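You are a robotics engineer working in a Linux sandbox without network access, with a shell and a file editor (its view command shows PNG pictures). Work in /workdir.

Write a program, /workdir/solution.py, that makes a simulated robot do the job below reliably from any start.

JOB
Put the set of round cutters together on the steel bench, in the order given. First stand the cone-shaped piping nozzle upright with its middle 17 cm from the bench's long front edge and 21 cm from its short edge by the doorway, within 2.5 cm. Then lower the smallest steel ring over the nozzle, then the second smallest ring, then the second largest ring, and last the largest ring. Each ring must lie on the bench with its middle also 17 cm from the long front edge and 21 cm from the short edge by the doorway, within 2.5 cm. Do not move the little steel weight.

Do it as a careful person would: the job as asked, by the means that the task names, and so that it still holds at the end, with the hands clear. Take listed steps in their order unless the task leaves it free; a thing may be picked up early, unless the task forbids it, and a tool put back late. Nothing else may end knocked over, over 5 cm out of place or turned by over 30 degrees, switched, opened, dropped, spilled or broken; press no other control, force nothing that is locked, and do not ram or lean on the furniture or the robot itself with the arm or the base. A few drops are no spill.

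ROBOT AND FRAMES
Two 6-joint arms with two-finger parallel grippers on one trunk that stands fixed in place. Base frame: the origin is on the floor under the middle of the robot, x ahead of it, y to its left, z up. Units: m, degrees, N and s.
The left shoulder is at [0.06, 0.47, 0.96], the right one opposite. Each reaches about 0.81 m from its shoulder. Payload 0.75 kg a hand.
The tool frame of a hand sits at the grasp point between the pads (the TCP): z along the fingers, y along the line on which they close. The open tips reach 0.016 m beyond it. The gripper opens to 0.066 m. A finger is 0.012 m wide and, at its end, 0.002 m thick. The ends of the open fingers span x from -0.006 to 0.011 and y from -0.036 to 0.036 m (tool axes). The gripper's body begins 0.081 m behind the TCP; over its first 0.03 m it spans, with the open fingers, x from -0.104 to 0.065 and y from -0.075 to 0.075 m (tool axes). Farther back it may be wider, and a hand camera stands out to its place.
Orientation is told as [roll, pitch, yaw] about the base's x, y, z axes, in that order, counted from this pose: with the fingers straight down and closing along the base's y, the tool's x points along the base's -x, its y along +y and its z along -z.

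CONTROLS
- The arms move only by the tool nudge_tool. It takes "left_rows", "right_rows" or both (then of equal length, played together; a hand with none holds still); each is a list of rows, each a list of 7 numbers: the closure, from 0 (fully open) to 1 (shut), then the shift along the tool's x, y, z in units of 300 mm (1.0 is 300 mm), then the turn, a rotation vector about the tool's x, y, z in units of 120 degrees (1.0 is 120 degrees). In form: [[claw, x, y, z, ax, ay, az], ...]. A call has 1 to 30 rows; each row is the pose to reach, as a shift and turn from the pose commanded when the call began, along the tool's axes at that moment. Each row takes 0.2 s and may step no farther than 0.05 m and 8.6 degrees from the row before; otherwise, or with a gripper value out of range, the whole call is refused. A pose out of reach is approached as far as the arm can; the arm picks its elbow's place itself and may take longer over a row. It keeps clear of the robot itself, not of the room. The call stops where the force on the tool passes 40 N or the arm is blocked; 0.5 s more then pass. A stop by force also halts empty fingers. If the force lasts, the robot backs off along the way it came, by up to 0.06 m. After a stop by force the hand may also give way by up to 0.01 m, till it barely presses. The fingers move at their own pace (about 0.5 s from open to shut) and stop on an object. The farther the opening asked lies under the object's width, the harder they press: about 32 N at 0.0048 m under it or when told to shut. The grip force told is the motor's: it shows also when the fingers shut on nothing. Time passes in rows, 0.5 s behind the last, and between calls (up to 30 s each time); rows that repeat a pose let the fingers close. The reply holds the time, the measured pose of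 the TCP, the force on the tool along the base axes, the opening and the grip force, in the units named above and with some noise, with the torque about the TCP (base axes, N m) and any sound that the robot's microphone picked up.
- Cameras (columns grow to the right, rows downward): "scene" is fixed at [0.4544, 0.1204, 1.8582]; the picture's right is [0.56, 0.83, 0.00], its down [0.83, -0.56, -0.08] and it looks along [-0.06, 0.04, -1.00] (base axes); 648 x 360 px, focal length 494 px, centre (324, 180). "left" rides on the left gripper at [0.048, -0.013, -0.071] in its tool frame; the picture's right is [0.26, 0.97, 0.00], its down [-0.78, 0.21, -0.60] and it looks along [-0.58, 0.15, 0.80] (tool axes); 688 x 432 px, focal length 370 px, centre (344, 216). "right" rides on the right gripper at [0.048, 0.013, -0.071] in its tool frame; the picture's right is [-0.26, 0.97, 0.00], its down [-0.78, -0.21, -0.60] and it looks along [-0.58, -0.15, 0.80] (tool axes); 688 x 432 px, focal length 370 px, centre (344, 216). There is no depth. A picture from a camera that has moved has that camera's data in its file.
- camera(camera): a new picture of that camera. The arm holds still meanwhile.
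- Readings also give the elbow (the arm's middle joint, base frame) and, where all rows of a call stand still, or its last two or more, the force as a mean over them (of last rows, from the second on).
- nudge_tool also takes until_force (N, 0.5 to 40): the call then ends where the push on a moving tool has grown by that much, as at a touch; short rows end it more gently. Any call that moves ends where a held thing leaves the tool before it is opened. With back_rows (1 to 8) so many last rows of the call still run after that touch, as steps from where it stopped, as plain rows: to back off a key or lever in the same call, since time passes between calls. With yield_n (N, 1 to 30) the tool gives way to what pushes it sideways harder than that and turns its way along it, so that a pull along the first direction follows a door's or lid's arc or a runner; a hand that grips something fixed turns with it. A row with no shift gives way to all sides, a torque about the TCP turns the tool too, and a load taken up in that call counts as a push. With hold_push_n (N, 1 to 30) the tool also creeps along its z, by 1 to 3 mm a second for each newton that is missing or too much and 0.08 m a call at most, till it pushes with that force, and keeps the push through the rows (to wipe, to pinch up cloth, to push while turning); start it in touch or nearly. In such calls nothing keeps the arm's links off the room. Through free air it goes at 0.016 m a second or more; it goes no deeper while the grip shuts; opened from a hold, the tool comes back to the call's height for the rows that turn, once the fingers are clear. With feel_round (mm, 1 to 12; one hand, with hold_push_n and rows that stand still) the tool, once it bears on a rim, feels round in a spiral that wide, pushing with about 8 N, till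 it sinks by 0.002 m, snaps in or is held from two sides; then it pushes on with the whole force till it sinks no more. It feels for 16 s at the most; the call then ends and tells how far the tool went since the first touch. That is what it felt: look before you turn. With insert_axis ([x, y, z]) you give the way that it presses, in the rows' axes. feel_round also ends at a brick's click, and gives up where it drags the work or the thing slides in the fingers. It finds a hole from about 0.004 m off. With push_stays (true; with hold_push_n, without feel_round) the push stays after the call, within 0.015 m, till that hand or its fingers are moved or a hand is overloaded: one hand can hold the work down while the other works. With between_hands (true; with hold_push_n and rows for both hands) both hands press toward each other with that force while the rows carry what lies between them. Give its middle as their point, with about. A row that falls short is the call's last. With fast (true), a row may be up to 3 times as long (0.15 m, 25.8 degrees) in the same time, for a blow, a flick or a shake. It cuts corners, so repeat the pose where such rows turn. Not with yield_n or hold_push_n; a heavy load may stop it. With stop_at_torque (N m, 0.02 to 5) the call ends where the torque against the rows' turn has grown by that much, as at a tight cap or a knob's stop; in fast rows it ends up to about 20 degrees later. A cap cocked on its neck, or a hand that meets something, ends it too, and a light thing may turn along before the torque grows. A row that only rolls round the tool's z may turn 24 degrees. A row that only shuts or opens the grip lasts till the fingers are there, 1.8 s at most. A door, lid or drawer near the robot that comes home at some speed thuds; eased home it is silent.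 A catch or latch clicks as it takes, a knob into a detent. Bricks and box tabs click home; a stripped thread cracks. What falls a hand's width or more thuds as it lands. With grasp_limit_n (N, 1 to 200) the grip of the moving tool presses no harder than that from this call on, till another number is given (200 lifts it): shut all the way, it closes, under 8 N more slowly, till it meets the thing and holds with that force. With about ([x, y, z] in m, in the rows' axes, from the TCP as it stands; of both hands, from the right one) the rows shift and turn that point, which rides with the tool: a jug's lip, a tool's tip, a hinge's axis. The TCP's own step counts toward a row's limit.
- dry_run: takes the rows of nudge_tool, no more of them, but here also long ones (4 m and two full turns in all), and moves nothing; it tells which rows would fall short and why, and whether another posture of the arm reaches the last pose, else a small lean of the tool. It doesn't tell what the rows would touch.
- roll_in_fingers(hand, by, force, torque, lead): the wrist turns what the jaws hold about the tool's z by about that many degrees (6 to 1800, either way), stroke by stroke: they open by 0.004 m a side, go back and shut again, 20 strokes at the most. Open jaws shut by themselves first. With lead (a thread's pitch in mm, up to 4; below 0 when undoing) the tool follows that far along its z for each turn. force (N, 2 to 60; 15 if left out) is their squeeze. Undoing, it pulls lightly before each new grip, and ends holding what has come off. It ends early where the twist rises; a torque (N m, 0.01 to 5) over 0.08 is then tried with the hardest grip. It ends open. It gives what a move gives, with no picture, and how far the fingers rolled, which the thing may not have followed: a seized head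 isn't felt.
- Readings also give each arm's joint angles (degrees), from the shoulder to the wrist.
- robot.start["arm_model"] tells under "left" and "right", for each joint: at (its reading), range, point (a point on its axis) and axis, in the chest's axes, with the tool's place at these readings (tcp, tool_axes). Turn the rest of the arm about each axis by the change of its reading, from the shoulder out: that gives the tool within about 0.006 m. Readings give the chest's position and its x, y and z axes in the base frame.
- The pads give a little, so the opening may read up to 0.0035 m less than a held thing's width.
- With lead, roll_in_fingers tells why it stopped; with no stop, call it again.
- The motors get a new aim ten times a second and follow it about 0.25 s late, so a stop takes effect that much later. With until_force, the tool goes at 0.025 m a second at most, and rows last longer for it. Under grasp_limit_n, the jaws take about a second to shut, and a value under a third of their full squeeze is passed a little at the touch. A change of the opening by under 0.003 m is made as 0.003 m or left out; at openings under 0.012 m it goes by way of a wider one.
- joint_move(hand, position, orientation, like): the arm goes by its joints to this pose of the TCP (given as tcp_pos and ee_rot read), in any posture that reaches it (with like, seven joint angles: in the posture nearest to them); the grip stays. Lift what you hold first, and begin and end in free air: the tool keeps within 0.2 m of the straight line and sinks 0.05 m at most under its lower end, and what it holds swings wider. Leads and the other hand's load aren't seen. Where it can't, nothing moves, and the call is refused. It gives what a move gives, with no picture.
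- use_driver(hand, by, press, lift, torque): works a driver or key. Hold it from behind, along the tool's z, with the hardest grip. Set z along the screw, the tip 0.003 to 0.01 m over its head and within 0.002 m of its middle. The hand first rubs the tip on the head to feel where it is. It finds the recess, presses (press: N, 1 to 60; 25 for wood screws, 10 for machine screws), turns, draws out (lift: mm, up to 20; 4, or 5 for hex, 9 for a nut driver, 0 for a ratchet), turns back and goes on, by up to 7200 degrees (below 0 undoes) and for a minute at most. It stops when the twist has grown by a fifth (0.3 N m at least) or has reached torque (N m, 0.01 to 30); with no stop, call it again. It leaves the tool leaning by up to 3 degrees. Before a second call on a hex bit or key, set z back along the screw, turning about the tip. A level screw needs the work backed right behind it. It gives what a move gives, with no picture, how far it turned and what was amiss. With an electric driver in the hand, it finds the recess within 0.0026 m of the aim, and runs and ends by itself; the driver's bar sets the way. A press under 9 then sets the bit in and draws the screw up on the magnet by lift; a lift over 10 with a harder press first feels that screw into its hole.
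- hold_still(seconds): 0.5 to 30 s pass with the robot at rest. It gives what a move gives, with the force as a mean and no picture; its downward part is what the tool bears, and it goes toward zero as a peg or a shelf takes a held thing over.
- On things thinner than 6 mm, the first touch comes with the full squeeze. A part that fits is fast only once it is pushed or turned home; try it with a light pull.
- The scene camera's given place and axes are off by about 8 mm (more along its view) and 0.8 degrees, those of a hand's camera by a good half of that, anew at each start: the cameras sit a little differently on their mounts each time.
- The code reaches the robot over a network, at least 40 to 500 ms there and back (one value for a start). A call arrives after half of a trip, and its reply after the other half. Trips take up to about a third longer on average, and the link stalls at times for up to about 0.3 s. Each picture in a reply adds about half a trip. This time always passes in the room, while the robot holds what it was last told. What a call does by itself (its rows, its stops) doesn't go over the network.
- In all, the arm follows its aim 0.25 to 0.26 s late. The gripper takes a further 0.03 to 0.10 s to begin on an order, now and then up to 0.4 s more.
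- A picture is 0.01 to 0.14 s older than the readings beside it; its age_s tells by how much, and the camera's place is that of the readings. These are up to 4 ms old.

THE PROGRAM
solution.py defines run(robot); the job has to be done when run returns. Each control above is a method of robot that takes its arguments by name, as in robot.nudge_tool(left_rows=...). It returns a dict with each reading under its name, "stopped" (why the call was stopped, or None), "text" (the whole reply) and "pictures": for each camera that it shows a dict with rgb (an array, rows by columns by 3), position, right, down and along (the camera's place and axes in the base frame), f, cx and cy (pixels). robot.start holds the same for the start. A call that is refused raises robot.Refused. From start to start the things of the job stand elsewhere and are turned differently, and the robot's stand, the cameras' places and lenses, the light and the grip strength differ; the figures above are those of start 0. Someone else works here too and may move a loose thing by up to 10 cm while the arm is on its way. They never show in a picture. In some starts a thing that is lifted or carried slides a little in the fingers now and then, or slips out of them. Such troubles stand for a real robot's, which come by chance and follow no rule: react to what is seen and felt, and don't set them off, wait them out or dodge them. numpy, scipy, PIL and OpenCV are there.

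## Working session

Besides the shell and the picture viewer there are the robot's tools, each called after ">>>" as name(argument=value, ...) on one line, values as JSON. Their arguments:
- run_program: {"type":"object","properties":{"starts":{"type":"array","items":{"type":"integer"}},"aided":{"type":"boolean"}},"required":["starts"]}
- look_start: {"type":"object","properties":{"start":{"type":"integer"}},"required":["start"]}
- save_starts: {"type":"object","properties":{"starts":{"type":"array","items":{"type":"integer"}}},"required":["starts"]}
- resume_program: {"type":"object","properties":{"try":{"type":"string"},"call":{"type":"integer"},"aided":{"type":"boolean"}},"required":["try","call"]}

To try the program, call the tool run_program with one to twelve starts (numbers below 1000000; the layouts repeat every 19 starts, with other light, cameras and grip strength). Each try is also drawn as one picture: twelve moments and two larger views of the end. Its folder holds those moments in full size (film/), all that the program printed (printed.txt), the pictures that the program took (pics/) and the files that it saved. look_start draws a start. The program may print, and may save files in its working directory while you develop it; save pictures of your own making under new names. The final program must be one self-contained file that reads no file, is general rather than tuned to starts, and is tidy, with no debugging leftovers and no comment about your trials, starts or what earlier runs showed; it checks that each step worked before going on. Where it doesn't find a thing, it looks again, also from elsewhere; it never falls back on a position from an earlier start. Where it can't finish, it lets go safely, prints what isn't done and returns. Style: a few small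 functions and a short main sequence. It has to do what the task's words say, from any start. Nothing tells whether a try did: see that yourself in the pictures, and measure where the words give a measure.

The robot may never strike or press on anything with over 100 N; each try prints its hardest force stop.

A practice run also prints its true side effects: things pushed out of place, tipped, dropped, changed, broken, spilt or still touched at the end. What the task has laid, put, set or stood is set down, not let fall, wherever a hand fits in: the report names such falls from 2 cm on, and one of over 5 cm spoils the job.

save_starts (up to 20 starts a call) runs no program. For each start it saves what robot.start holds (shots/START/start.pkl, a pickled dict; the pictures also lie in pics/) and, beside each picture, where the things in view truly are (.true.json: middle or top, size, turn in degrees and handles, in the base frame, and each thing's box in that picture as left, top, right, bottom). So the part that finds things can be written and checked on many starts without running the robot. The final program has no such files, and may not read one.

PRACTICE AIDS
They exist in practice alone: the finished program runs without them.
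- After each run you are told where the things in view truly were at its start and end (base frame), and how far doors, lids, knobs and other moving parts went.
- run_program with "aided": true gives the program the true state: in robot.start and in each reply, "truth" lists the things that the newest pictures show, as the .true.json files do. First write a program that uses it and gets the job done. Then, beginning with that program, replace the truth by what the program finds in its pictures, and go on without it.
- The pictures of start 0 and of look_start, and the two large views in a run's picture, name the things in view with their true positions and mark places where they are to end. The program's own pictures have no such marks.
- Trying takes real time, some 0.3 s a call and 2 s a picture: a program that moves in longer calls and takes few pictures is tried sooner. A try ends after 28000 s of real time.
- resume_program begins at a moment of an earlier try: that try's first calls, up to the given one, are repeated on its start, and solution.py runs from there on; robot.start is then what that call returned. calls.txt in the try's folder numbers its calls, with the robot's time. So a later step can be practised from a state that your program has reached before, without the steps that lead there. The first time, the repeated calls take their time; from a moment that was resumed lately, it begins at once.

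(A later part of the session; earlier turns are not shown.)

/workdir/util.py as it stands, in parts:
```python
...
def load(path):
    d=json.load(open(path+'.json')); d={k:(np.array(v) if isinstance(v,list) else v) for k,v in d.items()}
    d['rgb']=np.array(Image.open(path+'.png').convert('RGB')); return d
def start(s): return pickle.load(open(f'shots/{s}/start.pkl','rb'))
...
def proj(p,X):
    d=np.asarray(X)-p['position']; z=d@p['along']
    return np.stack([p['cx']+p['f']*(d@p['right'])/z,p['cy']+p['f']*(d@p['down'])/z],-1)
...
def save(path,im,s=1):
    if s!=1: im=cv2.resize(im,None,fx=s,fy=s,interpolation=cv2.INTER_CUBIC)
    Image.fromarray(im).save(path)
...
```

View /workdir/pics/a.png

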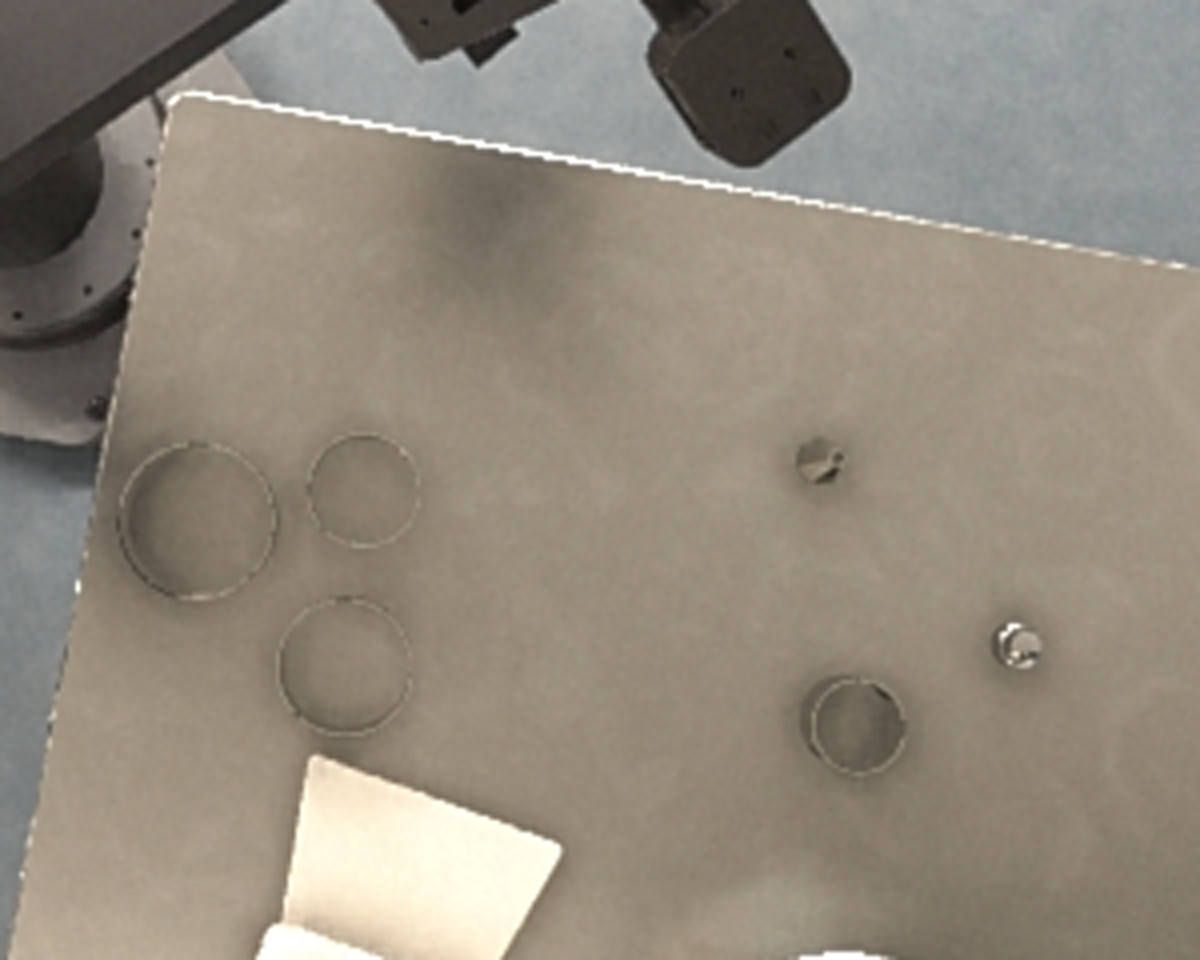

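View /workdir/runs/003_start0/pics/032_left.png

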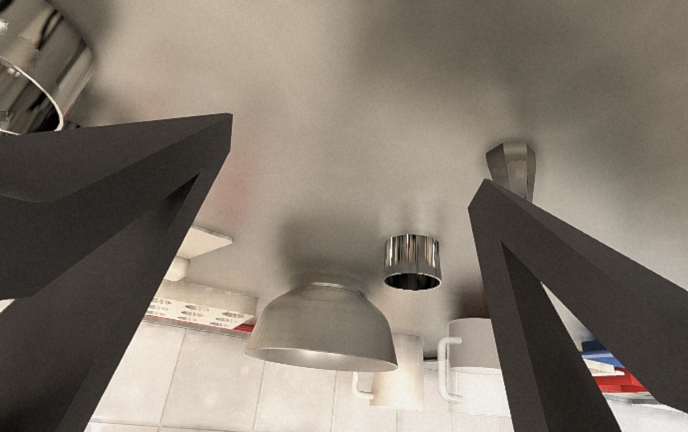

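```bash
cd /workdir; cat > lib0.py <<'E'
import numpy as np, time, pickle, cv2
from scipy.spatial.transform import Rotation as Rot
R0=np.diag([-1.,1,-1])
def rv(v): return Rot.from_rotvec(v).as_matrix()
def lg(R): return Rot.from_matrix(R).as_rotvec()
def eul(R): return Rot.from_matrix(R@R0).as_euler('xyz',degrees=True)
class Arm:
    def __init__(s,robot,h):
        s.robot,s.h=robot,h; s.r=robot.start; s.m=robot.start['arm_model'][h]
        s.chest=np.array(robot.start['chest position']); s.sh=s.chest+s.m['point'][1]
        s.cp,s.cR=s.pose(); s.claw=0; s.log=[]
    def pose(s): return np.array(s.r[s.h+'_tcp_pos']),Rot.from_euler('xyz',s.r[s.h+'_ee_rot'],degrees=True).as_matrix()@R0
    def q(s): return np.array(s.r[s.h+'_joint angles'])
    def fk(s,q):
        p=np.array(s.m['tcp']);R=np.array(s.m['tool_axes']).T
        for j in range(6,-1,-1):
            a=np.array(s.m['axis'][j])
            if not a.any(): continue
            T=rv(a/np.linalg.norm(a)*np.radians(q[j]-s.m['at'][j])); o=np.array(s.m['point'][j]); p=o+T@(p-o); R=T@R
        return p+s.chest,Rot.from_matrix(R).as_matrix()
    def ik(s,p,R,q=None):
        q=(s.q() if q is None else q).astype(float).copy()
        for it in range(8):
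            p0,Ra=s.fk(q); J=np.zeros((6,7))
            for j in range(7):
                q1=q.copy();q1[j]+=.01;p1,R1=s.fk(q1);J[:,j]=np.r_[p1-p0,lg(R1@Ra.T)]/.01
            q+=np.linalg.lstsq(J,np.r_[p-p0,lg(R@Ra.T)],rcond=1e-6)[0]
        return q
    def aim(s,xy,tilt,roll=0):
        d=np.array(xy[:2])-s.sh[:2]; return Rot.from_euler('xyz',[0,-tilt,np.degrees(np.arctan2(d[1],d[0]))],degrees=True).as_matrix()@R0@rv([0,0,np.radians(roll)])
    def rec(s,tag): s.log.append(dict(tag=tag,cp=s.cp.copy(),cR=s.cR.copy(),r={k:v for k,v in s.r.items() if k not in('pictures','text','arm_model')}))
    def jump(s,p,R):
        s.r=s.robot.joint_move(hand=s.h,position=list(map(float,p)),orientation=list(map(float,eul(R)))); s.cp,s.cR=np.array(p,float),R; s.rec('jump')
    def go(s,p,R=None,claw=None,step=.03,hold=0,**kw):
        R=s.cR if R is None else R
        if claw is not None: s.claw=claw
        t=s.cR.T@(np.array(p)-s.cp); w=np.degrees(lg(s.cR.T@R))
        n=int(max(1,np.ceil(np.linalg.norm(t)/step),np.ceil(np.linalg.norm(w)/7)))
        rows=[[float(x) for x in (s.claw,*(t/.3*min(1,(i+1)/n)),*(w/120*min(1,(i+1)/n)))] for i in range(n+hold)]
        s.r=s.robot.nudge_tool(**{s.h+'_rows':rows},**kw); s.cp,s.cR=np.array(p,float),R; s.rec('go')
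        if s.r['stopped']: print('STOP',s.r['stopped'])
    def pic(s,tag,cam=None):
        r=s.robot.camera(camera=cam or s.h); p=dict(r['pictures'][cam or s.h]); p['tag']=tag; p['pose']=s.pose(); p['hand']=s.h; p['opening']=s.r[s.h+'_opening']; p['truth']=r.get('truth'); p['q']=s.q()
        PICS.append(p); return p
PICS=[]
E
cat lib0.py > solution.py; cat >> solution.py <<'E'
def run(robot):
    L,Rr=Arm(robot,'left'),Arm(robot,'right')
    t0=time.time()
    p=np.array([.46,.2,1.05]); L.jump(p,L.aim(p,10))
    q0=L.ik(L.cp,L.cR)
    seq=[0,.3,.6,.9,1.2,1.5,1.3,1.1,.9,.7,.5,.3,0,-.3,-.6,-.9,-.7,-.5,-.3,-.1,.1,.3,.5,.7,.7,.7,-2,2,0]
    for a in seq:
        L.go(*L.fk(q0+a*np.array([1,1,0,-1,1.5,1.5,1.5])))
        print(a,(L.ik(*L.pose())-q0).round(2),(L.q()-q0).round(1),L.r['left_wrist_force'])
    print('time',time.time()-t0)
    p=np.array([.50,.25,1.1]); L.go(p,L.aim(p,-10))
    for c in (0,.33,.66,.9,1):
        L.go(L.cp,claw=c); L.pic('open'); print(c,L.r['left_opening'],L.r['left_grasp_force'])
    print('time',time.time()-t0)
    p=np.array([.42,.0,1.1]); Rr.go(p,Rr.aim(p,0))
    for c in (0,.33,.66,1,0):
        Rr.go(Rr.cp,claw=c); Rr.pic('open')
    p=np.array([.36,-.06,1.12]); Rr.go(p,Rr.aim(p,54))
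    d=(p-Rr.sh); d[2]=0; d/=np.linalg.norm(d)
    p=p+d*.10+[0,0,-.02]; 
    L.go(L.cp,claw=.5)
    for yaw in (-120,-30):
        L.go(p,Rot.from_euler('z',yaw,degrees=True).as_matrix()@R0); Rr.pic('side'); print(L.pose())
    pickle.dump((L.log,PICS),open('data.pkl','wb'))
E
```

```text
(no output)
```

>>> run_program(starts=[0])

```text
start 0: the program ran to its end; ended at 48 s after 58 calls; force stops 1, the hardest at 40 N; side effects: none; picture: runs/004_start0/film.png
truly, at the start (base frame, m): star piping nozzle middle [0.546, 0.296, 0.921], turned -176.0 degrees; main bench top [1.039, 0.403, 0.9], turned -45.0 degrees; pastry ring middle [0.654, 0.233, 0.915], turned 44.0 degrees; pastry ring middle [0.431, 0.106, 0.915], turned -43.0 degrees; pastry ring middle [0.494, 0.052, 0.915], turned 42.0 degrees; pastry ring middle [0.398, 0.033, 0.915], turned -45.0 degrees; bench scraper middle [0.604, 0.005, 0.911], turned -55.0 degrees; test weight middle [0.67, 0.32, 0.913], turned -45.0 degrees
truly, at the end (base frame, m): star piping nozzle middle [0.546, 0.296, 0.921], turned -176.0 degrees; pastry ring middle [0.654, 0.233, 0.915], turned 44.0 degrees; pastry ring middle [0.431, 0.106, 0.915], turned -43.0 degrees; pastry ring middle [0.494, 0.052, 0.915], turned 42.0 degrees; pastry ring middle [0.398, 0.033, 0.915], turned -45.0 degrees; test weight middle [0.67, 0.32, 0.913], turned -45.0 degrees; bench scraper middle [0.604, 0.005, 0.911], turned -55.0 degrees; mixing bowl middle [0.791, 0.115, 0.938], turned -135.0 degrees
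8  1.84 -0.   -0.25  0.72  0.51  0.53] [ 0.5  1.8 -0.  -0.2  0.7  0.4  0.4] [11.8, -9.8, 6.1]
0 [ 0.09  1.76 -0.    0.15  0.37  0.08  0.17] [ 0.1  1.8 -0.   0.1  0.3  0.1  0.1] [14.6, -11.2, 7.1]
-0.3 [-0.2   1.8  -0.    0.4  -0.08 -0.2  -0.17] [-0.2  1.7 -0.   0.5 -0.1 -0.3 -0.1] [12.8, -9.8, 4.4]
-0.6 [-0.37  1.62 -0.    1.1  -0.77 -1.04 -0.84] [-0.4  1.6 -0.   1.2 -0.8 -1.1 -0.9] [20.1, -15.1, 6.3]
-0.9 [-0.77  1.46 -0.    1.23 -1.01 -1.21 -1.21] [-0.7  1.4 -0.   1.3 -1.  -1.2 -1.3] [19.1, -14.5, 5.5]
-0.7 [-0.78  1.4  -0.    1.3  -1.01 -1.33 -1.21] [-0.7  1.4 -0.   1.3 -1.  -1.3 -1.3] [10.5, -7.7, 0.4]
-0.5 [-0.55  1.36 -0.    1.29 -0.74 -0.97 -1.03] [-0.6  1.3 -0.   1.3 -0.7 -1.  -1.1] [-0.9, 1.6, -6.3]
-0.3 [-0.35  1.4  -0.    1.12 -0.67 -0.63 -0.84] [-0.3  1.3 -0.   1.2 -0.6 -0.7 -0.9] [-1.7, 2.6, -5.8]
-0.1 [-0.18  1.33 -0.    0.82 -0.37 -0.16 -0.22] [-0.1  1.3 -0.   0.9 -0.4 -0.2 -0.3] [-7.0, 4.3, -10.0]
0.1 [ 0.03  1.32 -0.    0.64 -0.09 -0.06 -0.04] [-0.   1.3 -0.   0.7  0.  -0.1 -0.2] [-7.1, 5.7, -7.1]
0.3 [ 0.07  1.33 -0.    0.27  0.3   0.3  -0.04] [ 0.1  1.3 -0.   0.3  0.3  0.3  0. ] [-12.2, 9.3, -8.6]
0.5 [ 0.29  1.3  -0.    0.01  0.59  0.98  0.75] [ 0.3  1.3 -0.  -0.   0.6  1.   0.7] [-13.5, 9.9, -9.2]
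0.7 [ 0.57  1.3  -0.   -0.24  0.87  1.33  0.91] [ 0.6  1.3 -0.  -0.2  0.9  1.3  0.9] [-14.3, 11.6, -8.8]
0.7 [ 0.61  1.35 -0.   -0.4   0.87  1.43  0.95] [ 0.6  1.3 -0.  -0.3  0.9  1.4  0.9] [-14.9, 10.6, -8.9]
0.7 [ 0.62  1.31 -0.   -0.36  0.86  1.34  0.95] [ 0.6  1.3 -0.  -0.4  0.9  1.4  0.9] [-13.2, 9.9, -8.4]
-2 [-2.08  0.67 -0.    1.7  -2.75 -2.53 -2.89] [-2.1  0.6 -0.   1.7 -2.7 -2.6 -2.9] [20.7, -14.1, 6.7]
2 [ 1.88  1.78 -0.   -0.36  2.81  2.34  2.59] [ 1.9  1.7 -0.  -0.3  2.8  2.3  2.5] [-17.8, 13.3, -8.7]
0 [ 0.04  1.87 -0.    0.37  0.29 -0.04  0.02] [ 0.1  1.8 -0.   0.4  0.3 -0.1  0. ] [16.3, -11.7, 6.6]
time 54.45750021934509
STOP stopped in row 1 (left hand): the force on the tool passed its limit at 40 N (the readings are from after the stop); the commanded pose is now the measured one
0 0.066 0.1
0.33 0.0439 0.1
0.66 0.0221 0.0
0.9 0.006 0.1
1 0.0 24.7
time 70.89879298210144
(array([0.4923, 0.2033, 1.0868]), array([[-0.76822619,  0.64015963, -0.00491712],
       [ 0.64006193,  0.76821021,  0.01318362],
       [ 0.012217  ,  0.00698074, -0.999901  ]]))
(array([0.4911, 0.2042, 1.0701]), array([[-0.64678584, -0.76130514, -0.04563508],
       [-0.76266368,  0.64534633,  0.04326922],
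       [-0.00349065,  0.06279014, -0.99802065]]))
```

```bash
cd /workdir; cat runs/004_start0/printed.txt | head -40; ls runs/004_start0 runs/004_start0/pics; python3 -c "
import pickle,numpy as np
from util import *
log,P=pickle.load(open('runs/004_start0/data.pkl','rb'))
for l in log[28:]: print(l['tag'],l['cp'].round(4),l['r']['left_tcp_pos'],l['r']['left_ee_rot'],l['r']['left_joint angles'],l['r']['left_wrist_force'],l['r']['stopped'])
ims=[p['rgb'] for p in P]
save('pics/a.png',np.vstack([np.hstack([ims[0],ims[2]]),np.hstack([ims[4],ims[5]]),np.hstack([ims[10],ims[11]])]))
"
```

```text
0 [ 0.09  0.25 -0.    0.7  -0.02  0.45  0.11] [ 0.1  0.2 -0.   0.7  0.   0.4  0.1] [-16.0, 9.2, -5.7]
0.3 [ 0.1   0.32 -0.    0.68  0.38  0.39  0.08] [ 0.1  0.3 -0.   0.6  0.4  0.4  0.1] [-12.7, 9.8, -5.3]
0.6 [ 0.33  0.65 -0.    0.4   0.74  0.64  0.37] [ 0.4  0.6 -0.   0.4  0.7  0.6  0.3] [-16.7, 12.6, -9.4]
0.9 [ 0.85  0.82 -0.    0.33  1.    0.82  1.36] [ 0.9  0.8 -0.   0.3  1.   0.8  1.3] [-14.3, 11.2, -7.8]
1.2 [ 1.1   1.21 -0.   -0.11  1.48  1.46  1.58] [ 1.1  1.2 -0.  -0.1  1.5  1.5  1.5] [-17.3, 13.4, -9.2]
1.5 [ 1.45  1.68 -0.   -0.8   1.96  2.15  1.92] [ 1.5  1.6 -0.  -0.7  1.9  2.1  1.9] [-17.3, 13.2, -9.0]
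1.3 [ 1.49  1.82 -0.   -0.99  1.96  2.29  1.96] [ 1.5  1.7 -0.  -0.9  2.   2.2  1.9] [-9.3, 6.3, -2.7]
1.1 [ 1.34  1.82 -0.   -1.04  1.66  1.96  1.82] [ 1.4  1.7 -0.  -0.9  1.6  1.8  1.8] [2.8, -2.1, 4.8]
0.9 [ 1.04  1.8  -0.   -0.99  1.6   1.94  1.52] [ 1.1  1.7 -0.  -0.9  1.6  1.8  1.5] [-6.0, 3.7, -2.1]
0.7 [ 0.93  1.82  0.   -1.    1.2   1.65  1.44] [ 0.9  1.8 -0.  -0.9  1.3  1.5  1.3] [6.5, -6.0, 5.9]
0.5 [ 0.66  1.76 -0.   -0.73  0.95  1.24  1.08] [ 0.7  1.8 -0.  -0.8  0.9  1.3  1.1] [8.3, -6.3, 5.4]
0.3 [ 0.48  1.84 -0.   -0.25  0.72  0.51  0.53] [ 0.5  1.8 -0.  -0.2  0.7  0.4  0.4] [11.8, -9.8, 6.1]
0 [ 0.09  1.76 -0.    0.15  0.37  0.08  0.17] [ 0.1  1.8 -0.   0.1  0.3  0.1  0.1] [14.6, -11.2, 7.1]
-0.3 [-0.2   1.8  -0.    0.4  -0.08 -0.2  -0.17] [-0.2  1.7 -0.   0.5 -0.1 -0.3 -0.1] [12.8, -9.8, 4.4]
-0.6 [-0.37  1.62 -0.    1.1  -0.77 -1.04 -0.84] [-0.4  1.6 -0.   1.2 -0.8 -1.1 -0.9] [20.1, -15.1, 6.3]
-0.9 [-0.77  1.46 -0.    1.23 -1.01 -1.21 -1.21] [-0.7  1.4 -0.   1.3 -1.  -1.2 -1.3] [19.1, -14.5, 5.5]
-0.7 [-0.78  1.4  -0.    1.3  -1.01 -1.33 -1.21] [-0.7  1.4 -0.   1.3 -1.  -1.3 -1.3] [10.5, -7.7, 0.4]
-0.5 [-0.55  1.36 -0.    1.29 -0.74 -0.97 -1.03] [-0.6  1.3 -0.   1.3 -0.7 -1.  -1.1] [-0.9, 1.6, -6.3]
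-0.3 [-0.35  1.4  -0.    1.12 -0.67 -0.63 -0.84] [-0.3  1.3 -0.   1.2 -0.6 -0.7 -0.9] [-1.7, 2.6, -5.8]
-0.1 [-0.18  1.33 -0.    0.82 -0.37 -0.16 -0.22] [-0.1  1.3 -0.   0.9 -0.4 -0.2 -0.3] [-7.0, 4.3, -10.0]
0.1 [ 0.03  1.32 -0.    0.64 -0.09 -0.06 -0.04] [-0.   1.3 -0.   0.7  0.  -0.1 -0.2] [-7.1, 5.7, -7.1]
0.3 [ 0.07  1.33 -0.    0.27  0.3   0.3  -0.04] [ 0.1  1.3 -0.   0.3  0.3  0.3  0. ] [-12.2, 9.3, -8.6]
0.5 [ 0.29  1.3  -0.    0.01  0.59  0.98  0.75] [ 0.3  1.3 -0.  -0.   0.6  1.   0.7] [-13.5, 9.9, -9.2]
0.7 [ 0.57  1.3  -0.   -0.24  0.87  1.33  0.91] [ 0.6  1.3 -0.  -0.2  0.9  1.3  0.9] [-14.3, 11.6, -8.8]
0.7 [ 0.61  1.35 -0.   -0.4   0.87  1.43  0.95] [ 0.6  1.3 -0.  -0.3  0.9  1.4  0.9] [-14.9, 10.6, -8.9]
0.7 [ 0.62  1.31 -0.   -0.36  0.86  1.34  0.95] [ 0.6  1.3 -0.  -0.4  0.9  1.4  0.9] [-13.2, 9.9, -8.4]
-2 [-2.08  0.67 -0.    1.7  -2.75 -2.53 -2.89] [-2.1  0.6 -0.   1.7 -2.7 -2.6 -2.9] [20.7, -14.1, 6.7]
2 [ 1.88  1.78 -0.   -0.36  2.81  2.34  2.59] [ 1.9  1.7 -0.  -0.3  2.8  2.3  2.5] [-17.8, 13.3, -8.7]
0 [ 0.04  1.87 -0.    0.37  0.29 -0.04  0.02] [ 0.1  1.8 -0.   0.4  0.3 -0.1  0. ] [16.3, -11.7, 6.6]
time 54.45750021934509
STOP stopped in row 1 (left hand): the force on the tool passed its limit at 40 N (the readings are from after the stop); the commanded pose is now the measured one
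0 0.066 0.1
0.33 0.0439 0.1
0.66 0.0221 0.0
0.9 0.006 0.1
1 0.0 24.7
time 70.89879298210144
(array([0.4923, 0.2033, 1.0868]), array([[-0.76822619,  0.64015963, -0.00491712],
       [ 0.64006193,  0.76821021,  0.01318362],
       [ 0.012217  ,  0.00698074, -0.999901  ]]))
runs/004_start0:
calls.txt
data.pkl
film
film.png
pics
printed.txt
solution.py

runs/004_start0/pics:
000_left.json
000_left.png
000_right.json
000_right.png
000_scene.json
000_scene.png
038_left.json
038_left.png
040_left.json
040_left.png
042_left.json
042_left.png
044_left.json
044_left.png
047_left.json
047_left.png
050_right.json
050_right.png
052_right.json
052_right.png
054_right.json
054_right.png
057_right.json
057_right.png
059_right.json
059_right.png
064_right.json
064_right.png
066_right.json
066_right.png
go [0.4433 0.1784 1.0434] [0.4417, 0.1817, 1.0362] [-3.1, -6.1, -33.1] [35.9, 19.6, 0.0, 68.1, 2.8, 86.1, 2.5] [-17.8, 13.3, -8.7] None
go [0.46 0.2  1.05] [0.4606, 0.198, 1.0321] [-0.3, -7.8, -34.0] [34.1, 19.7, 0.0, 68.8, 0.3, 83.7, 0.0] [16.3, -11.7, 6.6] None
go [0.5  0.25 1.1 ] [0.4976, 0.2347, 1.0862] [-0.2, 3.6, -28.5] [28.2, 42.2, 0.0, 19.3, 0.3, 122.1, -0.2] [-25.9, 13.1, -23.4] None
go [0.5  0.25 1.1 ] [0.5036, 0.2316, 1.0873] [-0.3, 1.5, -28.5] [28.2, 42.9, 0.0, 17.6, 0.3, 121.0, -0.3] [-19.2, 10.8, -15.1] stopped in row 1 (left hand): the force on the tool passed its limit at 40 N (the readings are from after the stop); the commanded pose is now the measured one
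go [0.5  0.25 1.1 ] [0.5024, 0.232, 1.0773] [-0.3, 3.6, -28.5] [28.2, 43.5, 0.0, 18.6, 0.3, 121.5, -0.2] [15.3, -9.1, 5.7] None
go [0.5  0.25 1.1 ] [0.5025, 0.2324, 1.0774] [-0.2, 3.6, -28.5] [28.2, 43.4, 0.0, 18.8, 0.2, 121.4, -0.3] [-0.3, -1.1, -4.1] None
go [0.5  0.25 1.1 ] [0.5023, 0.2321, 1.0776] [-0.3, 3.5, -28.5] [28.2, 43.4, 0.0, 18.8, 0.3, 121.4, -0.3] [0.1, 0.5, -4.4] None
go [0.5  0.25 1.1 ] [0.5025, 0.2324, 1.078] [-0.2, 3.5, -28.5] [28.2, 43.3, 0.0, 18.9, 0.2, 121.4, -0.3] [-3.2, 1.5, -6.4] None
go [0.5  0.25 1.1 ] [0.5026, 0.232, 1.0802] [-0.3, 3.1, -28.5] [28.2, 43.2, 0.0, 18.7, 0.3, 121.3, -0.3] [-4.8, 2.1, -6.6] None
go [0.4191 0.0207 1.1   ] [0.4923, 0.2033, 1.0868] [0.4, 0.7, -39.8] [31.9, 45.3, 0.0, 12.9, -0.6, 122.5, -8.3] [-4.9, 3.3, -5.7] None
go [0.4191 0.0207 1.1   ] [0.4911, 0.2042, 1.0701] [3.6, -0.2, 49.7] [31.9, 43.5, 0.0, 20.3, -0.8, 119.8, 81.3] [2.3, -1.1, -5.9] None
```

View /workdir/pics/a.png

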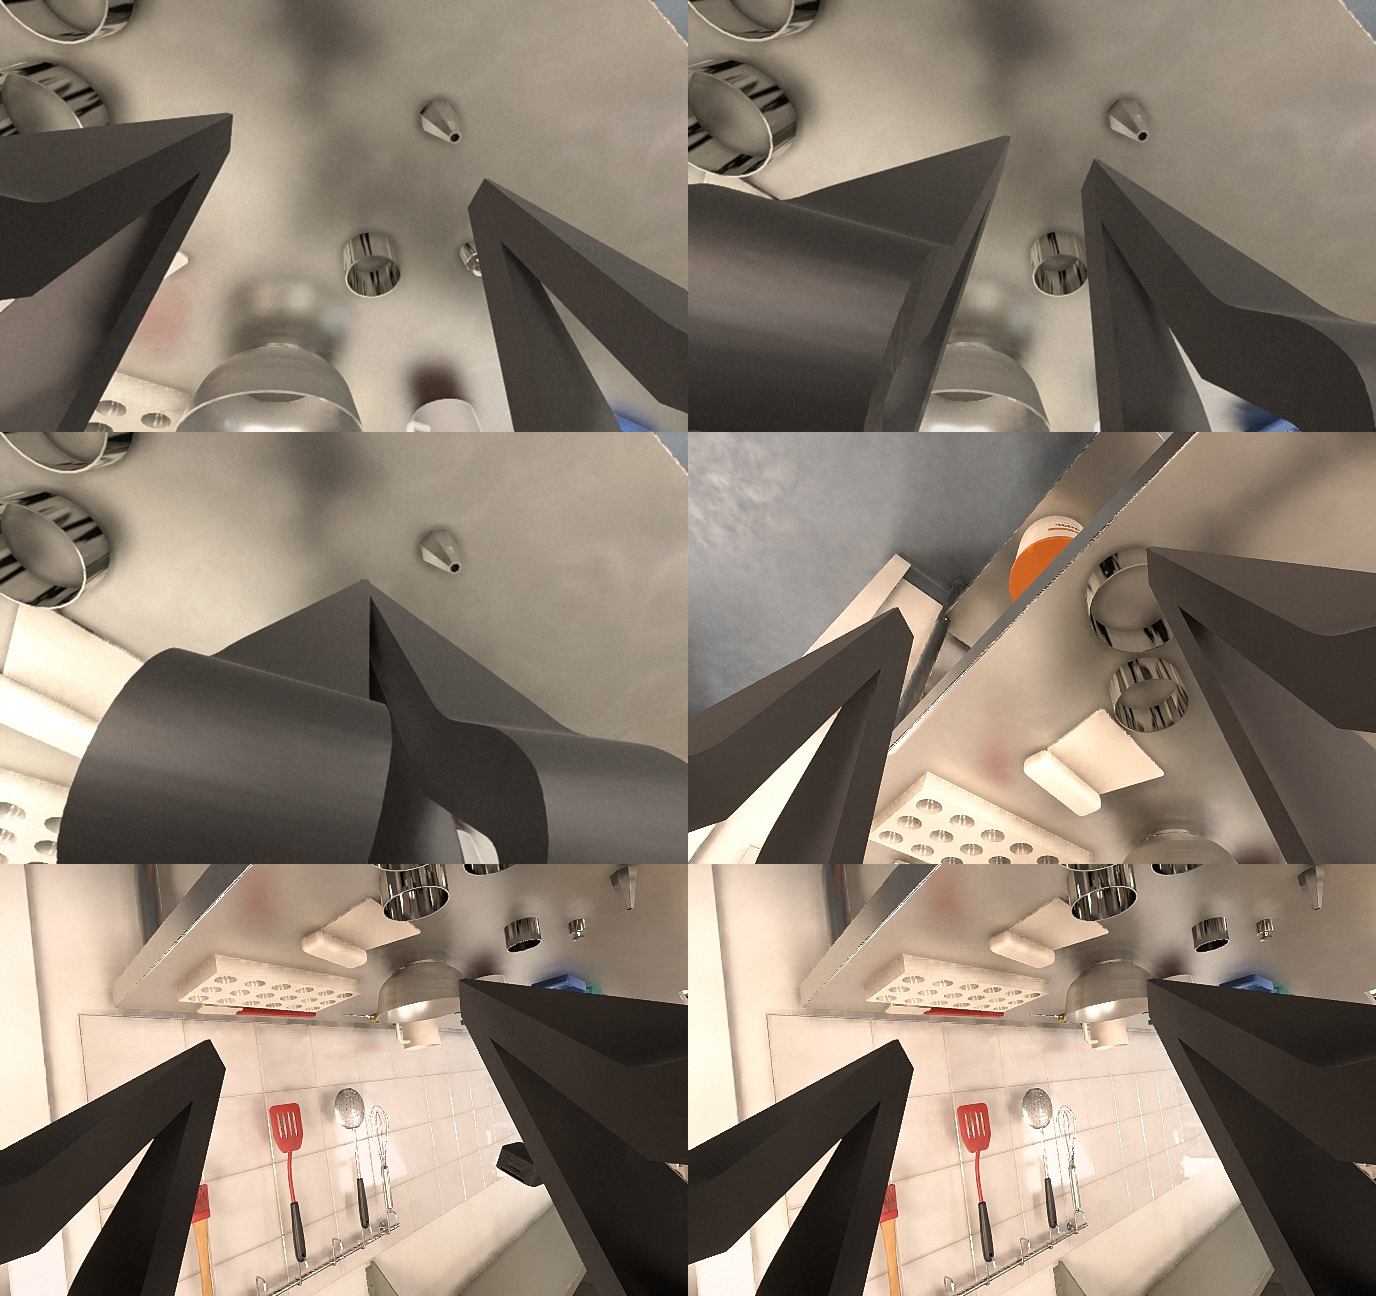

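```bash
cd /workdir; python3 -c "
import pickle,numpy as np
from util import *
log,P=pickle.load(open('runs/004_start0/data.pkl','rb'))
g=lambda im:(255*(im/255.)**0.6).astype(np.uint8)
def grid(im):
    im=g(im).copy()
    for x in range(0,688,50): im[:,x]=im[:,x]//2+np.array([100,100,0],np.uint8)
    for y in range(0,432,50): im[y]=im[y]//2+np.array([100,100,0],np.uint8)
    return im
ims=[grid(p['rgb']) for p in P]
print([p['opening'] for p in P])
save('pics/a.png',np.vstack([np.hstack([ims[0],ims[5]]),np.hstack([ims[1],ims[6]]),np.hstack([ims[2],ims[7]]),np.hstack([ims[4],ims[8]])]))
"
```

```text
[0.066, 0.0439, 0.0221, 0.006, 0.0, 0.066, 0.0439, 0.0221, 0.0, 0.066, 0.066, 0.066]
```

View /workdir/pics/a.png

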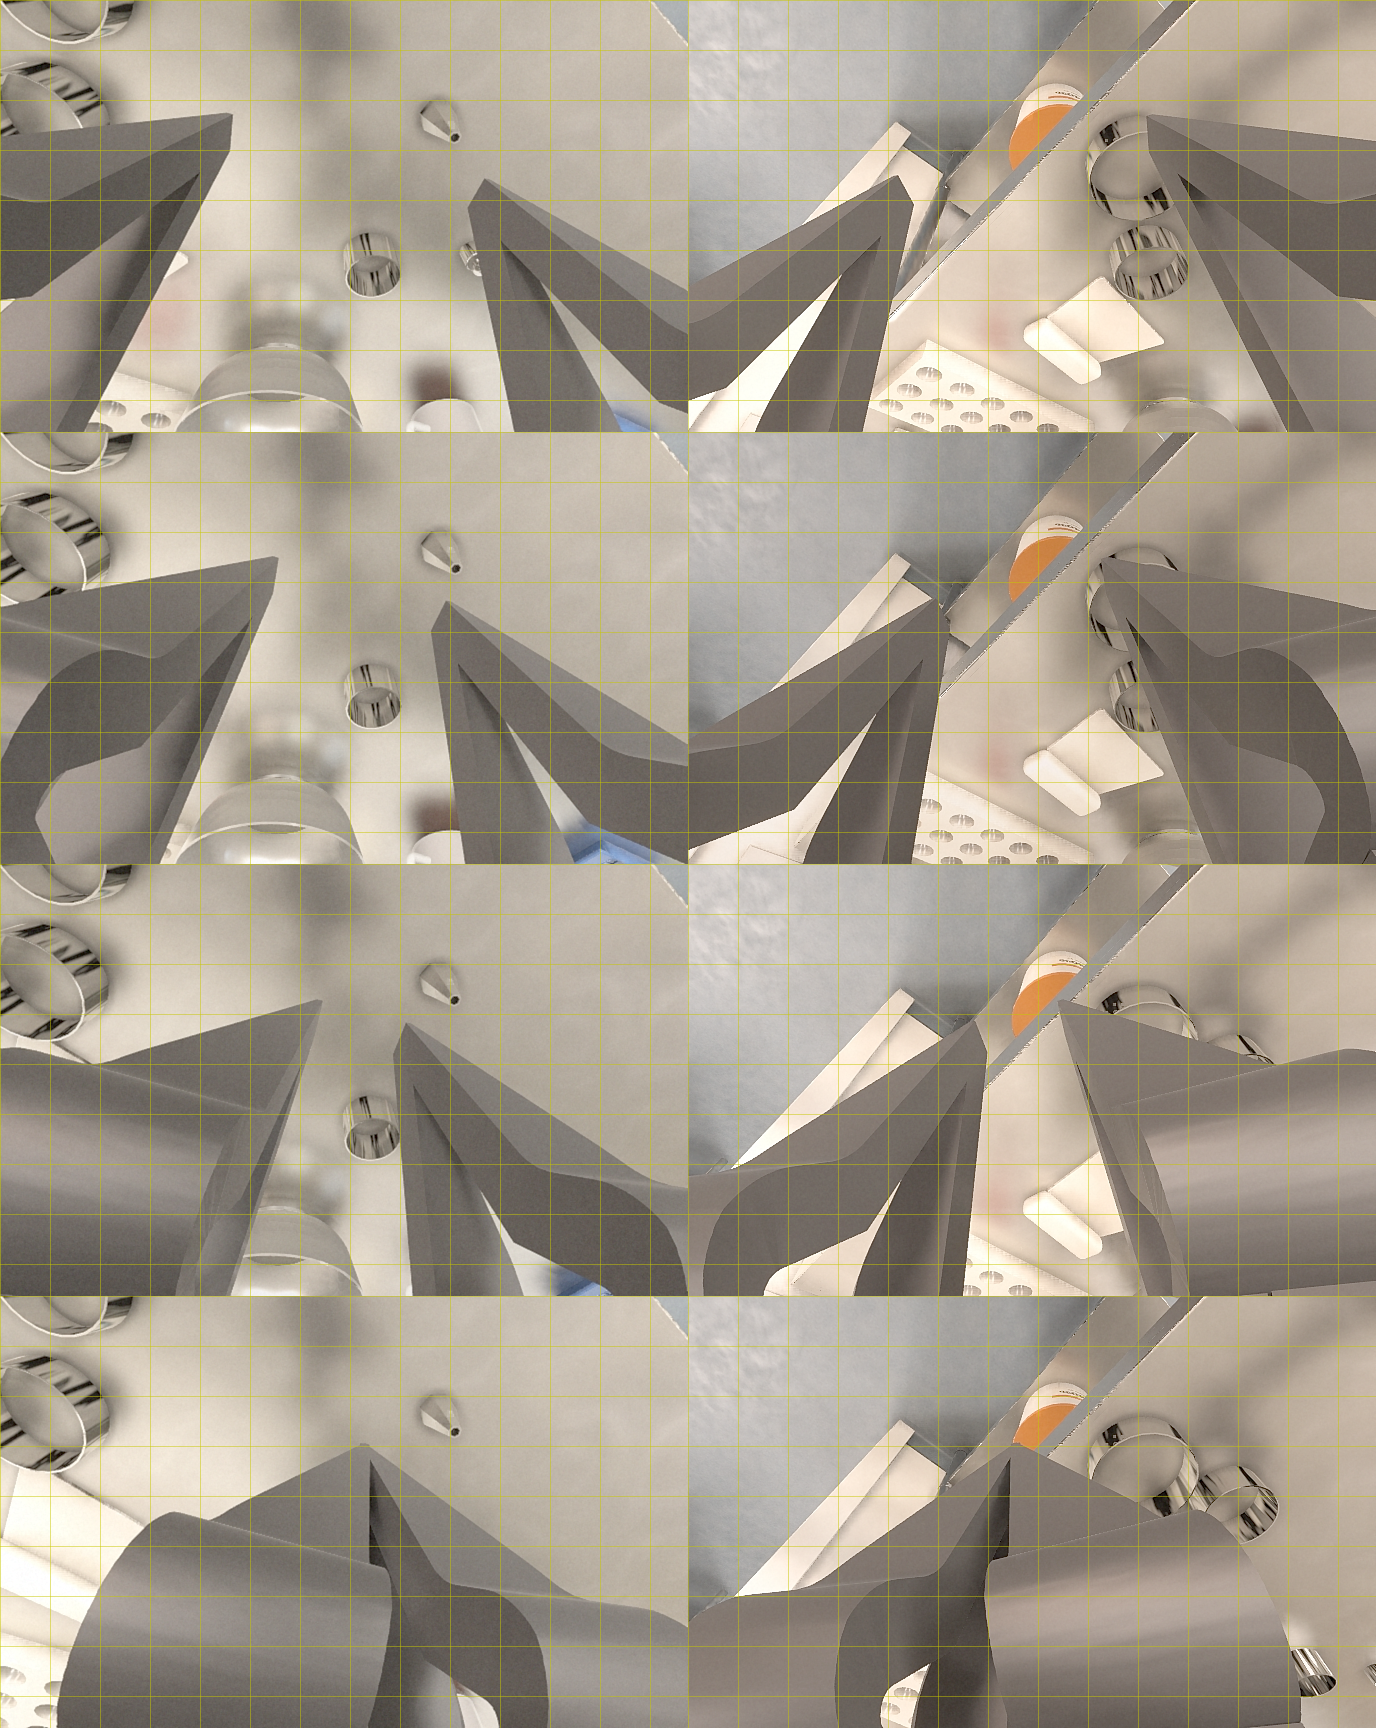

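```bash
cd /workdir; cat > fing.py <<'E'
import pickle,numpy as np,cv2
from util import *
from lib0 import *
from scipy.optimize import least_squares
from scipy.ndimage import map_coordinates
log,P=pickle.load(open('runs/004_start0/data.pkl','rb'))
def tool(p,pos,R):
    q=dict(p); q['position']=R.T@(p['position']-pos)
    for k in('right','down','along'): q[k]=R.T@p[k]
    return q
views=[]
for i in (0,1,2,5,6,7):
    p=P[i]; views.append((tool(p,*p['pose']),p['opening'],0 if i<5 else 1))
print(views[0][0]['position'],views[3][0]['position'],[views[0][0][k] for k in ('right','down','along')])
nc=2
for s in range(1,20):
    d=start(s)
    for h in('left','right'):
        R=Rot.from_euler('xyz',d[h+'_ee_rot'],degrees=True).as_matrix()@R0
        views.append((tool(d['pictures'][h],np.array(d[h+'_tcp_pos']),R),.066,nc)); nc+=1
c=views[0][0]
obs=[(-1,.066,(232,115),(231,148),(85,432),(0,136)),(-1,.0439,(278,126),(273,158),(160,432),(0,172)),(1,.066,(485,179),(468,208),(513,432),(688,320)),(1,.0439,(446,169),(431,199),(466,432),(688,322)),(1,.0221,(406,159),(394,189),(412,432),(650,318))]
def model(m):
    ax,bx,az,cx,dx,dy,t=m
    return np.array([[ax,0,az],[bx,0,az],[cx,0,-.02],[ax,t,az],[dx,dy,-.02]])
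def place(M,sg,o): return (M+[0,o/2,0])*[1,sg,1]
def dl(p,a,b): d=b-a; return (d[0]*(p[1]-a[1])-d[1]*(p[0]-a[0]))/np.linalg.norm(d)
def res(x):
    cc=dict(c); cc['position']=c['position']+x[7:]; r=[]
    for sg,o,A,B,C,D in obs:
        u=proj(cc,place(model(x[:7]),sg,o)); r+=[*(u[0]-A),*(u[1]-B),dl(np.array(C),u[1],u[2]),dl(np.array(D),u[3],u[4])]
    return np.r_[r,x[7:]*300,(x[6]-.001)*1000]
x=least_squares(res,[.006,-.006,.016,-.02,.02,.015,.001,0,0,0]).x; print(x.round(4),np.abs(res(x)).max())
m=x[:7]
def cam(v,e):
    cc=dict(v); cc['position']=v['position']+e[:3]; T=rv(e[3:])
    for k in('right','down','along'): cc[k]=T@v[k]
    return cc
def pts(m,o):
    M=model(m); X=[];T=[]
    for sg in(-1,1):
        Q=place(M,sg,o)
        for a,b,ts in((0,1,np.linspace(.15,.85,6)),(1,2,np.linspace(.05,.9,14)),(3,4,np.linspace(.05,.8,14))):
            for t in ts: X.append(Q[a]+t*(Q[b]-Q[a])); T.append(Q[b]-Q[a])
    return np.array(X),np.array(T)
G=[cv2.GaussianBlur(np.log(v[0]['rgb'].astype(np.float32).mean(2)+10),(0,0),.8) for v in views]
E=np.zeros((nc,6))
for (v,o,k),g in zip(views,G):
    gx,gy=cv2.Sobel(cv2.GaussianBlur(g,(0,0),1.5),-1,1,0),cv2.Sobel(cv2.GaussianBlur(g,(0,0),1.5),-1,0,1)
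    X,T=pts(m,o); u=proj(v,X); t=proj(v,X+T*.01)-u; n=np.c_[t[:,1],-t[:,0]]; n/=np.linalg.norm(n,axis=1)[:,None]
    D=np.stack(np.meshgrid(*[np.arange(-.012,.0121,.001)]*3),-1).reshape(-1,3)
    U=proj(v,X[None]-D[:,None]).astype(np.float32)-.5
    sc=np.tanh(np.abs(cv2.remap(gx,U[...,0],U[...,1],1)*n[:,0]+cv2.remap(gy,U[...,0],U[...,1],1)*n[:,1])*2).mean(1)
    if o==.066: E[k,:3]=D[sc.argmax()]
for it in range(4):
    O=[]
    for (v,o,k),g in zip(views,G):
        X,T=pts(m,o); cc=cam(v,E[k]); u=proj(cc,X); t=proj(cc,X+T*.01)-u; n=np.c_[t[:,1],-t[:,0]]; n/=np.linalg.norm(n,axis=1)[:,None]
        s=np.arange(-5,5.01,.25); U=u[:,None]+n[:,None]*s[None,:,None]-.5
        pr=map_coordinates(g,[U[...,1],U[...,0]],order=3,mode='nearest'); d=np.abs(np.gradient(pr,axis=1))
        ok=(d.max(1)>.02)&(u[:,0]>6)&(u[:,0]<682)&(u[:,1]<426)
        O.append((u+n*s[d.argmax(1)][:,None],n,ok))
    def res(x):
        E=x[7:].reshape(-1,6); r=[]
        for (v,o,k),(u,n,ok) in zip(views,O): r.append((((proj(cam(v,E[k]),pts(x[:7],o)[0])-u)*n).sum(1))[ok])
        return np.r_[np.concatenate(r),(E/[.003,.003,.003,.005,.005,.005]).ravel()*.3]
    S=least_squares(res,np.r_[m,E.ravel()],loss='soft_l1',f_scale=.5,x_scale=.001,max_nfev=8); m=S.x[:7];E=S.x[7:].reshape(-1,6)
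    print(m.round(5),np.median(np.abs(S.fun)),E.mean(0).round(4),E.std(0).round(4))
print((E*1000).round(1))
E
time python3 fing.py
```

```text
[ 0.04825932 -0.01303699 -0.07119385] [ 0.04761443  0.01373831 -0.07125612] [array([ 2.55343278e-01,  9.66818922e-01, -7.76663201e-04]), array([-0.77516134,  0.20431233, -0.5977738 ]), array([-0.57783048,  0.15326282,  0.80165765])]
[ 0.0098  0.0007  0.0115 -0.0049  0.007   0.0374 -0.0005 -0.     -0.0012
  0.    ] 20.391527700656106
[ 0.01032  0.00047  0.0104  -0.00536  0.00764  0.03688 -0.00064] 0.79777683203 [ 0.0009 -0.0001 -0.006   0.      0.     -0.    ] [0.0035 0.0035 0.0047 0.0001 0.     0.0001]
[ 0.01058  0.00021  0.00998 -0.00537  0.00969  0.03221 -0.00097] 0.7403537183287464 [ 0.0009 -0.0001 -0.0058  0.0001  0.     -0.0001] [0.0035 0.0035 0.0047 0.0004 0.0001 0.0006]
[ 0.01005 -0.00029  0.01513 -0.00635  0.02155  0.00138 -0.00051] 0.3240484338184726 [ 0.0004 -0.0001 -0.001   0.0015  0.0001 -0.0022] [0.0032 0.0036 0.0047 0.017  0.0055 0.0066]
[ 0.01019 -0.0002   0.0152  -0.00637  0.02026  0.00567 -0.00114] 0.3918310841390853 [ 0.0005 -0.0001 -0.001   0.0015  0.0001 -0.0021] [0.0033 0.0036 0.0046 0.0172 0.0056 0.0065]
[[ -0.   -1.2   0.8  24.4   2.2 -11.6]
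 [  1.1   0.2  -1.1  -7.1  10.5  -5.5]
 [  4.6  -0.9  -2.6  20.1  12.8  -4.6]
 [  8.7   4.4  -5.2 -20.8   9.2  -0.1]
 [ -2.9   0.4  -1.   24.6  -2.9  -3. ]
 [ -3.3  -7.    5.8 -10.5   0.5   5.5]
 [  1.7   5.6  -5.7  12.9  -0.9 -17.1]
 [ -1.7   3.6  -6.7 -24.9  -7.8  11.6]
 [  3.2  -3.5  -2.6  11.6   0.3  -6. ]
 [  2.4  -4.1   0.6 -14.4   1.7  -9. ]
 [  2.1  -1.9  -1.9  17.4  -2.7  -9. ]
 [ -1.7   0.1   4.8 -24.   -6.8  -2.1]
 [  7.1   1.8  -7.3  17.7   6.6  -2.7]
 [  0.   -7.9  -3.7 -11.6  -2.7  -3.4]
 [  2.2   6.2  -2.1  12.6  -6.5  -5.4]
 [ -1.9  -3.2   9.6 -15.8   3.4  -3.8]
 [ -0.4  -1.7  -1.7  27.9   0.1 -10.4]
 [  1.2  -0.8  -1.5 -11.8   2.1  -2.6]
 [ -6.2  -1.8  10.8  20.9  -5.4  -8.4]
 [ -5.   -8.    6.5  -6.1  -2.4   2.9]
 [  0.9   7.2  -7.5  12.4   6.   -4.8]
 [  3.4   1.1  -5.  -13.8 -10.    2. ]
 [  2.9   1.5  -0.6  15.7  -0.    9.4]
 [ -3.8   1.1   3.2 -25.   -6.9   1.1]
 [ -2.8   2.4   5.4  18.7   4.3  -6.4]
 [ -2.   -5.9  -0.8 -12.7  -2.3  -3.3]
 [ -0.3   3.3  -0.1   8.1  -1.4   4.5]
 [  0.1  -2.3  -8.8 -11.5   0.9  -5.6]
 [  3.7   1.1  -0.6  21.2   4.7  -0.5]
 [ -3.2  -2.8  -0.1 -16.9  -4.5   7.4]
 [  2.3   0.8  -1.7  25.4   6.2  -2.3]
 [  1.   -0.   -8.  -11.1   6.    9.1]
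 [ -3.8   4.8   4.   15.5   5.   -3.3]
 [ -2.1   0.4  -0.6 -21.5  -7.2  -5. ]
 [  5.2   2.7  -3.9  24.    5.9  -2.2]
 [  5.1   2.1  -7.3  -8.   -7.9  -7.8]
 [ -1.5   2.2   0.2   1.   -1.    2.5]
 [ -1.2  -3.1  -5.3 -16.   -4.7  14.6]
 [  2.6   2.5   3.   19.    6.9  -2.4]
 [  0.6  -4.3   0.3  -8.1  -5.5  -8.3]]
real	1m42.939s
user	1m46.476s
sys	0m1.119s
```

```bash
cd /workdir; cat > fing2.py <<'E'
import pickle,numpy as np,cv2
from util import *
from lib0 import *
log,P=pickle.load(open('runs/004_start0/data.pkl','rb'))
def tool(p,pos,R):
    q=dict(p); q['position']=R.T@(p['position']-pos)
    for k in('right','down','along'): q[k]=R.T@p[k]
    return q
c=tool(P[0],*P[0]['pose'])
def ray(u): return c['along']+((u[0]-344)*c['right']+(u[1]-216)*c['down'])/c['f']
def tri(obs,sg):
    A=0;b=0
    for o,u in obs:
        r=ray(u);r/=np.linalg.norm(r);M=np.eye(3)-np.outer(r,r);A=A+M;b=b+M@(c['position']-[0,sg*o/2,0])
    X=np.linalg.solve(A,b); return X.round(4),[ (proj(c,X+[0,sg*o/2,0])-u).round(1) for o,u in obs]
print(tri([(.066,(232,115)),(.0439,(278,126)),(.0221,(322,136))],-1))
print(tri([(.066,(485,179)),(.0439,(446,169)),(.0221,(406,159))],1))
print(tri([(.066,(468,208)),(.0439,(431,199)),(.0221,(394,189))],1))
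def line(obs,sg):
    N=[];d=[]
    for o,u,v in obs:
        n=np.cross(ray(u),ray(v));n/=np.linalg.norm(n);N.append(n);d.append(n@(c['position']-[0,sg*o/2,0]))
    N=np.array(N);d=np.array(d)
    return [np.r_[np.linalg.lstsq(N[:,:2],d-N[:,2]*z,rcond=None)[0],z].round(4) for z in(.016,0,-.02)]
print('inner-',line([(.066,(231,148),(85,432)),(.0439,(273,158),(160,432))],-1))
print('inner+',line([(.066,(468,208),(513,432)),(.0439,(431,199),(466,432)),(.0221,(394,189),(412,432))],1))
print('outer-',line([(.066,(226,114),(0,136)),(.0439,(273,125),(0,172)),(.0221,(317,135),(100,200))],-1))
print('outer+',line([(.066,(489,180),(650,300)),(.0439,(450,170),(650,304)),(.0221,(410,160),(600,287))],1))
g=lambda im:(255*(im/255.)**0.6).astype(np.uint8)
save('pics/a.png',np.hstack([g(P[0]['rgb'][90:250,160:280]),g(P[0]['rgb'][140:300,440:560]),g(P[2]['rgb'][90:250,280:460])]),3)
E
python3 fing2.py
```

```text
(array([0.0092, 0.0027, 0.0141]), [array([ 0. , -0.3]), array([ 0.1, -0.1]), array([-0.1,  0.5])])
(array([0.0094, 0.0023, 0.012 ]), [array([ 0.1, -0.4]), array([-0.1,  0.1]), array([-0.1,  0.4])])
(array([-0.0006,  0.0027,  0.0129]), [array([ 0.2, -0.9]), array([ 0.2, -0.3]), array([-0.4,  1.2])])
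inner- [array([-0.0018,  0.0025,  0.016 ]), array([-0.0076,  0.0008,  0.    ]), array([-0.0148, -0.0014, -0.02  ])]
inner+ [array([-0.0005,  0.003 ,  0.016 ]), array([-0.0063,  0.0043,  0.    ]), array([-0.0136,  0.006 , -0.02  ])]
outer- [array([0.0082, 0.0014, 0.016 ]), array([ 0.0119, -0.005 ,  0.    ]), array([ 0.0166, -0.0129, -0.02  ])]
outer+ [array([0.0066, 0.0079, 0.016 ]), array([ 0.0242, -0.0271,  0.    ]), array([ 0.0461, -0.0709, -0.02  ])]
```

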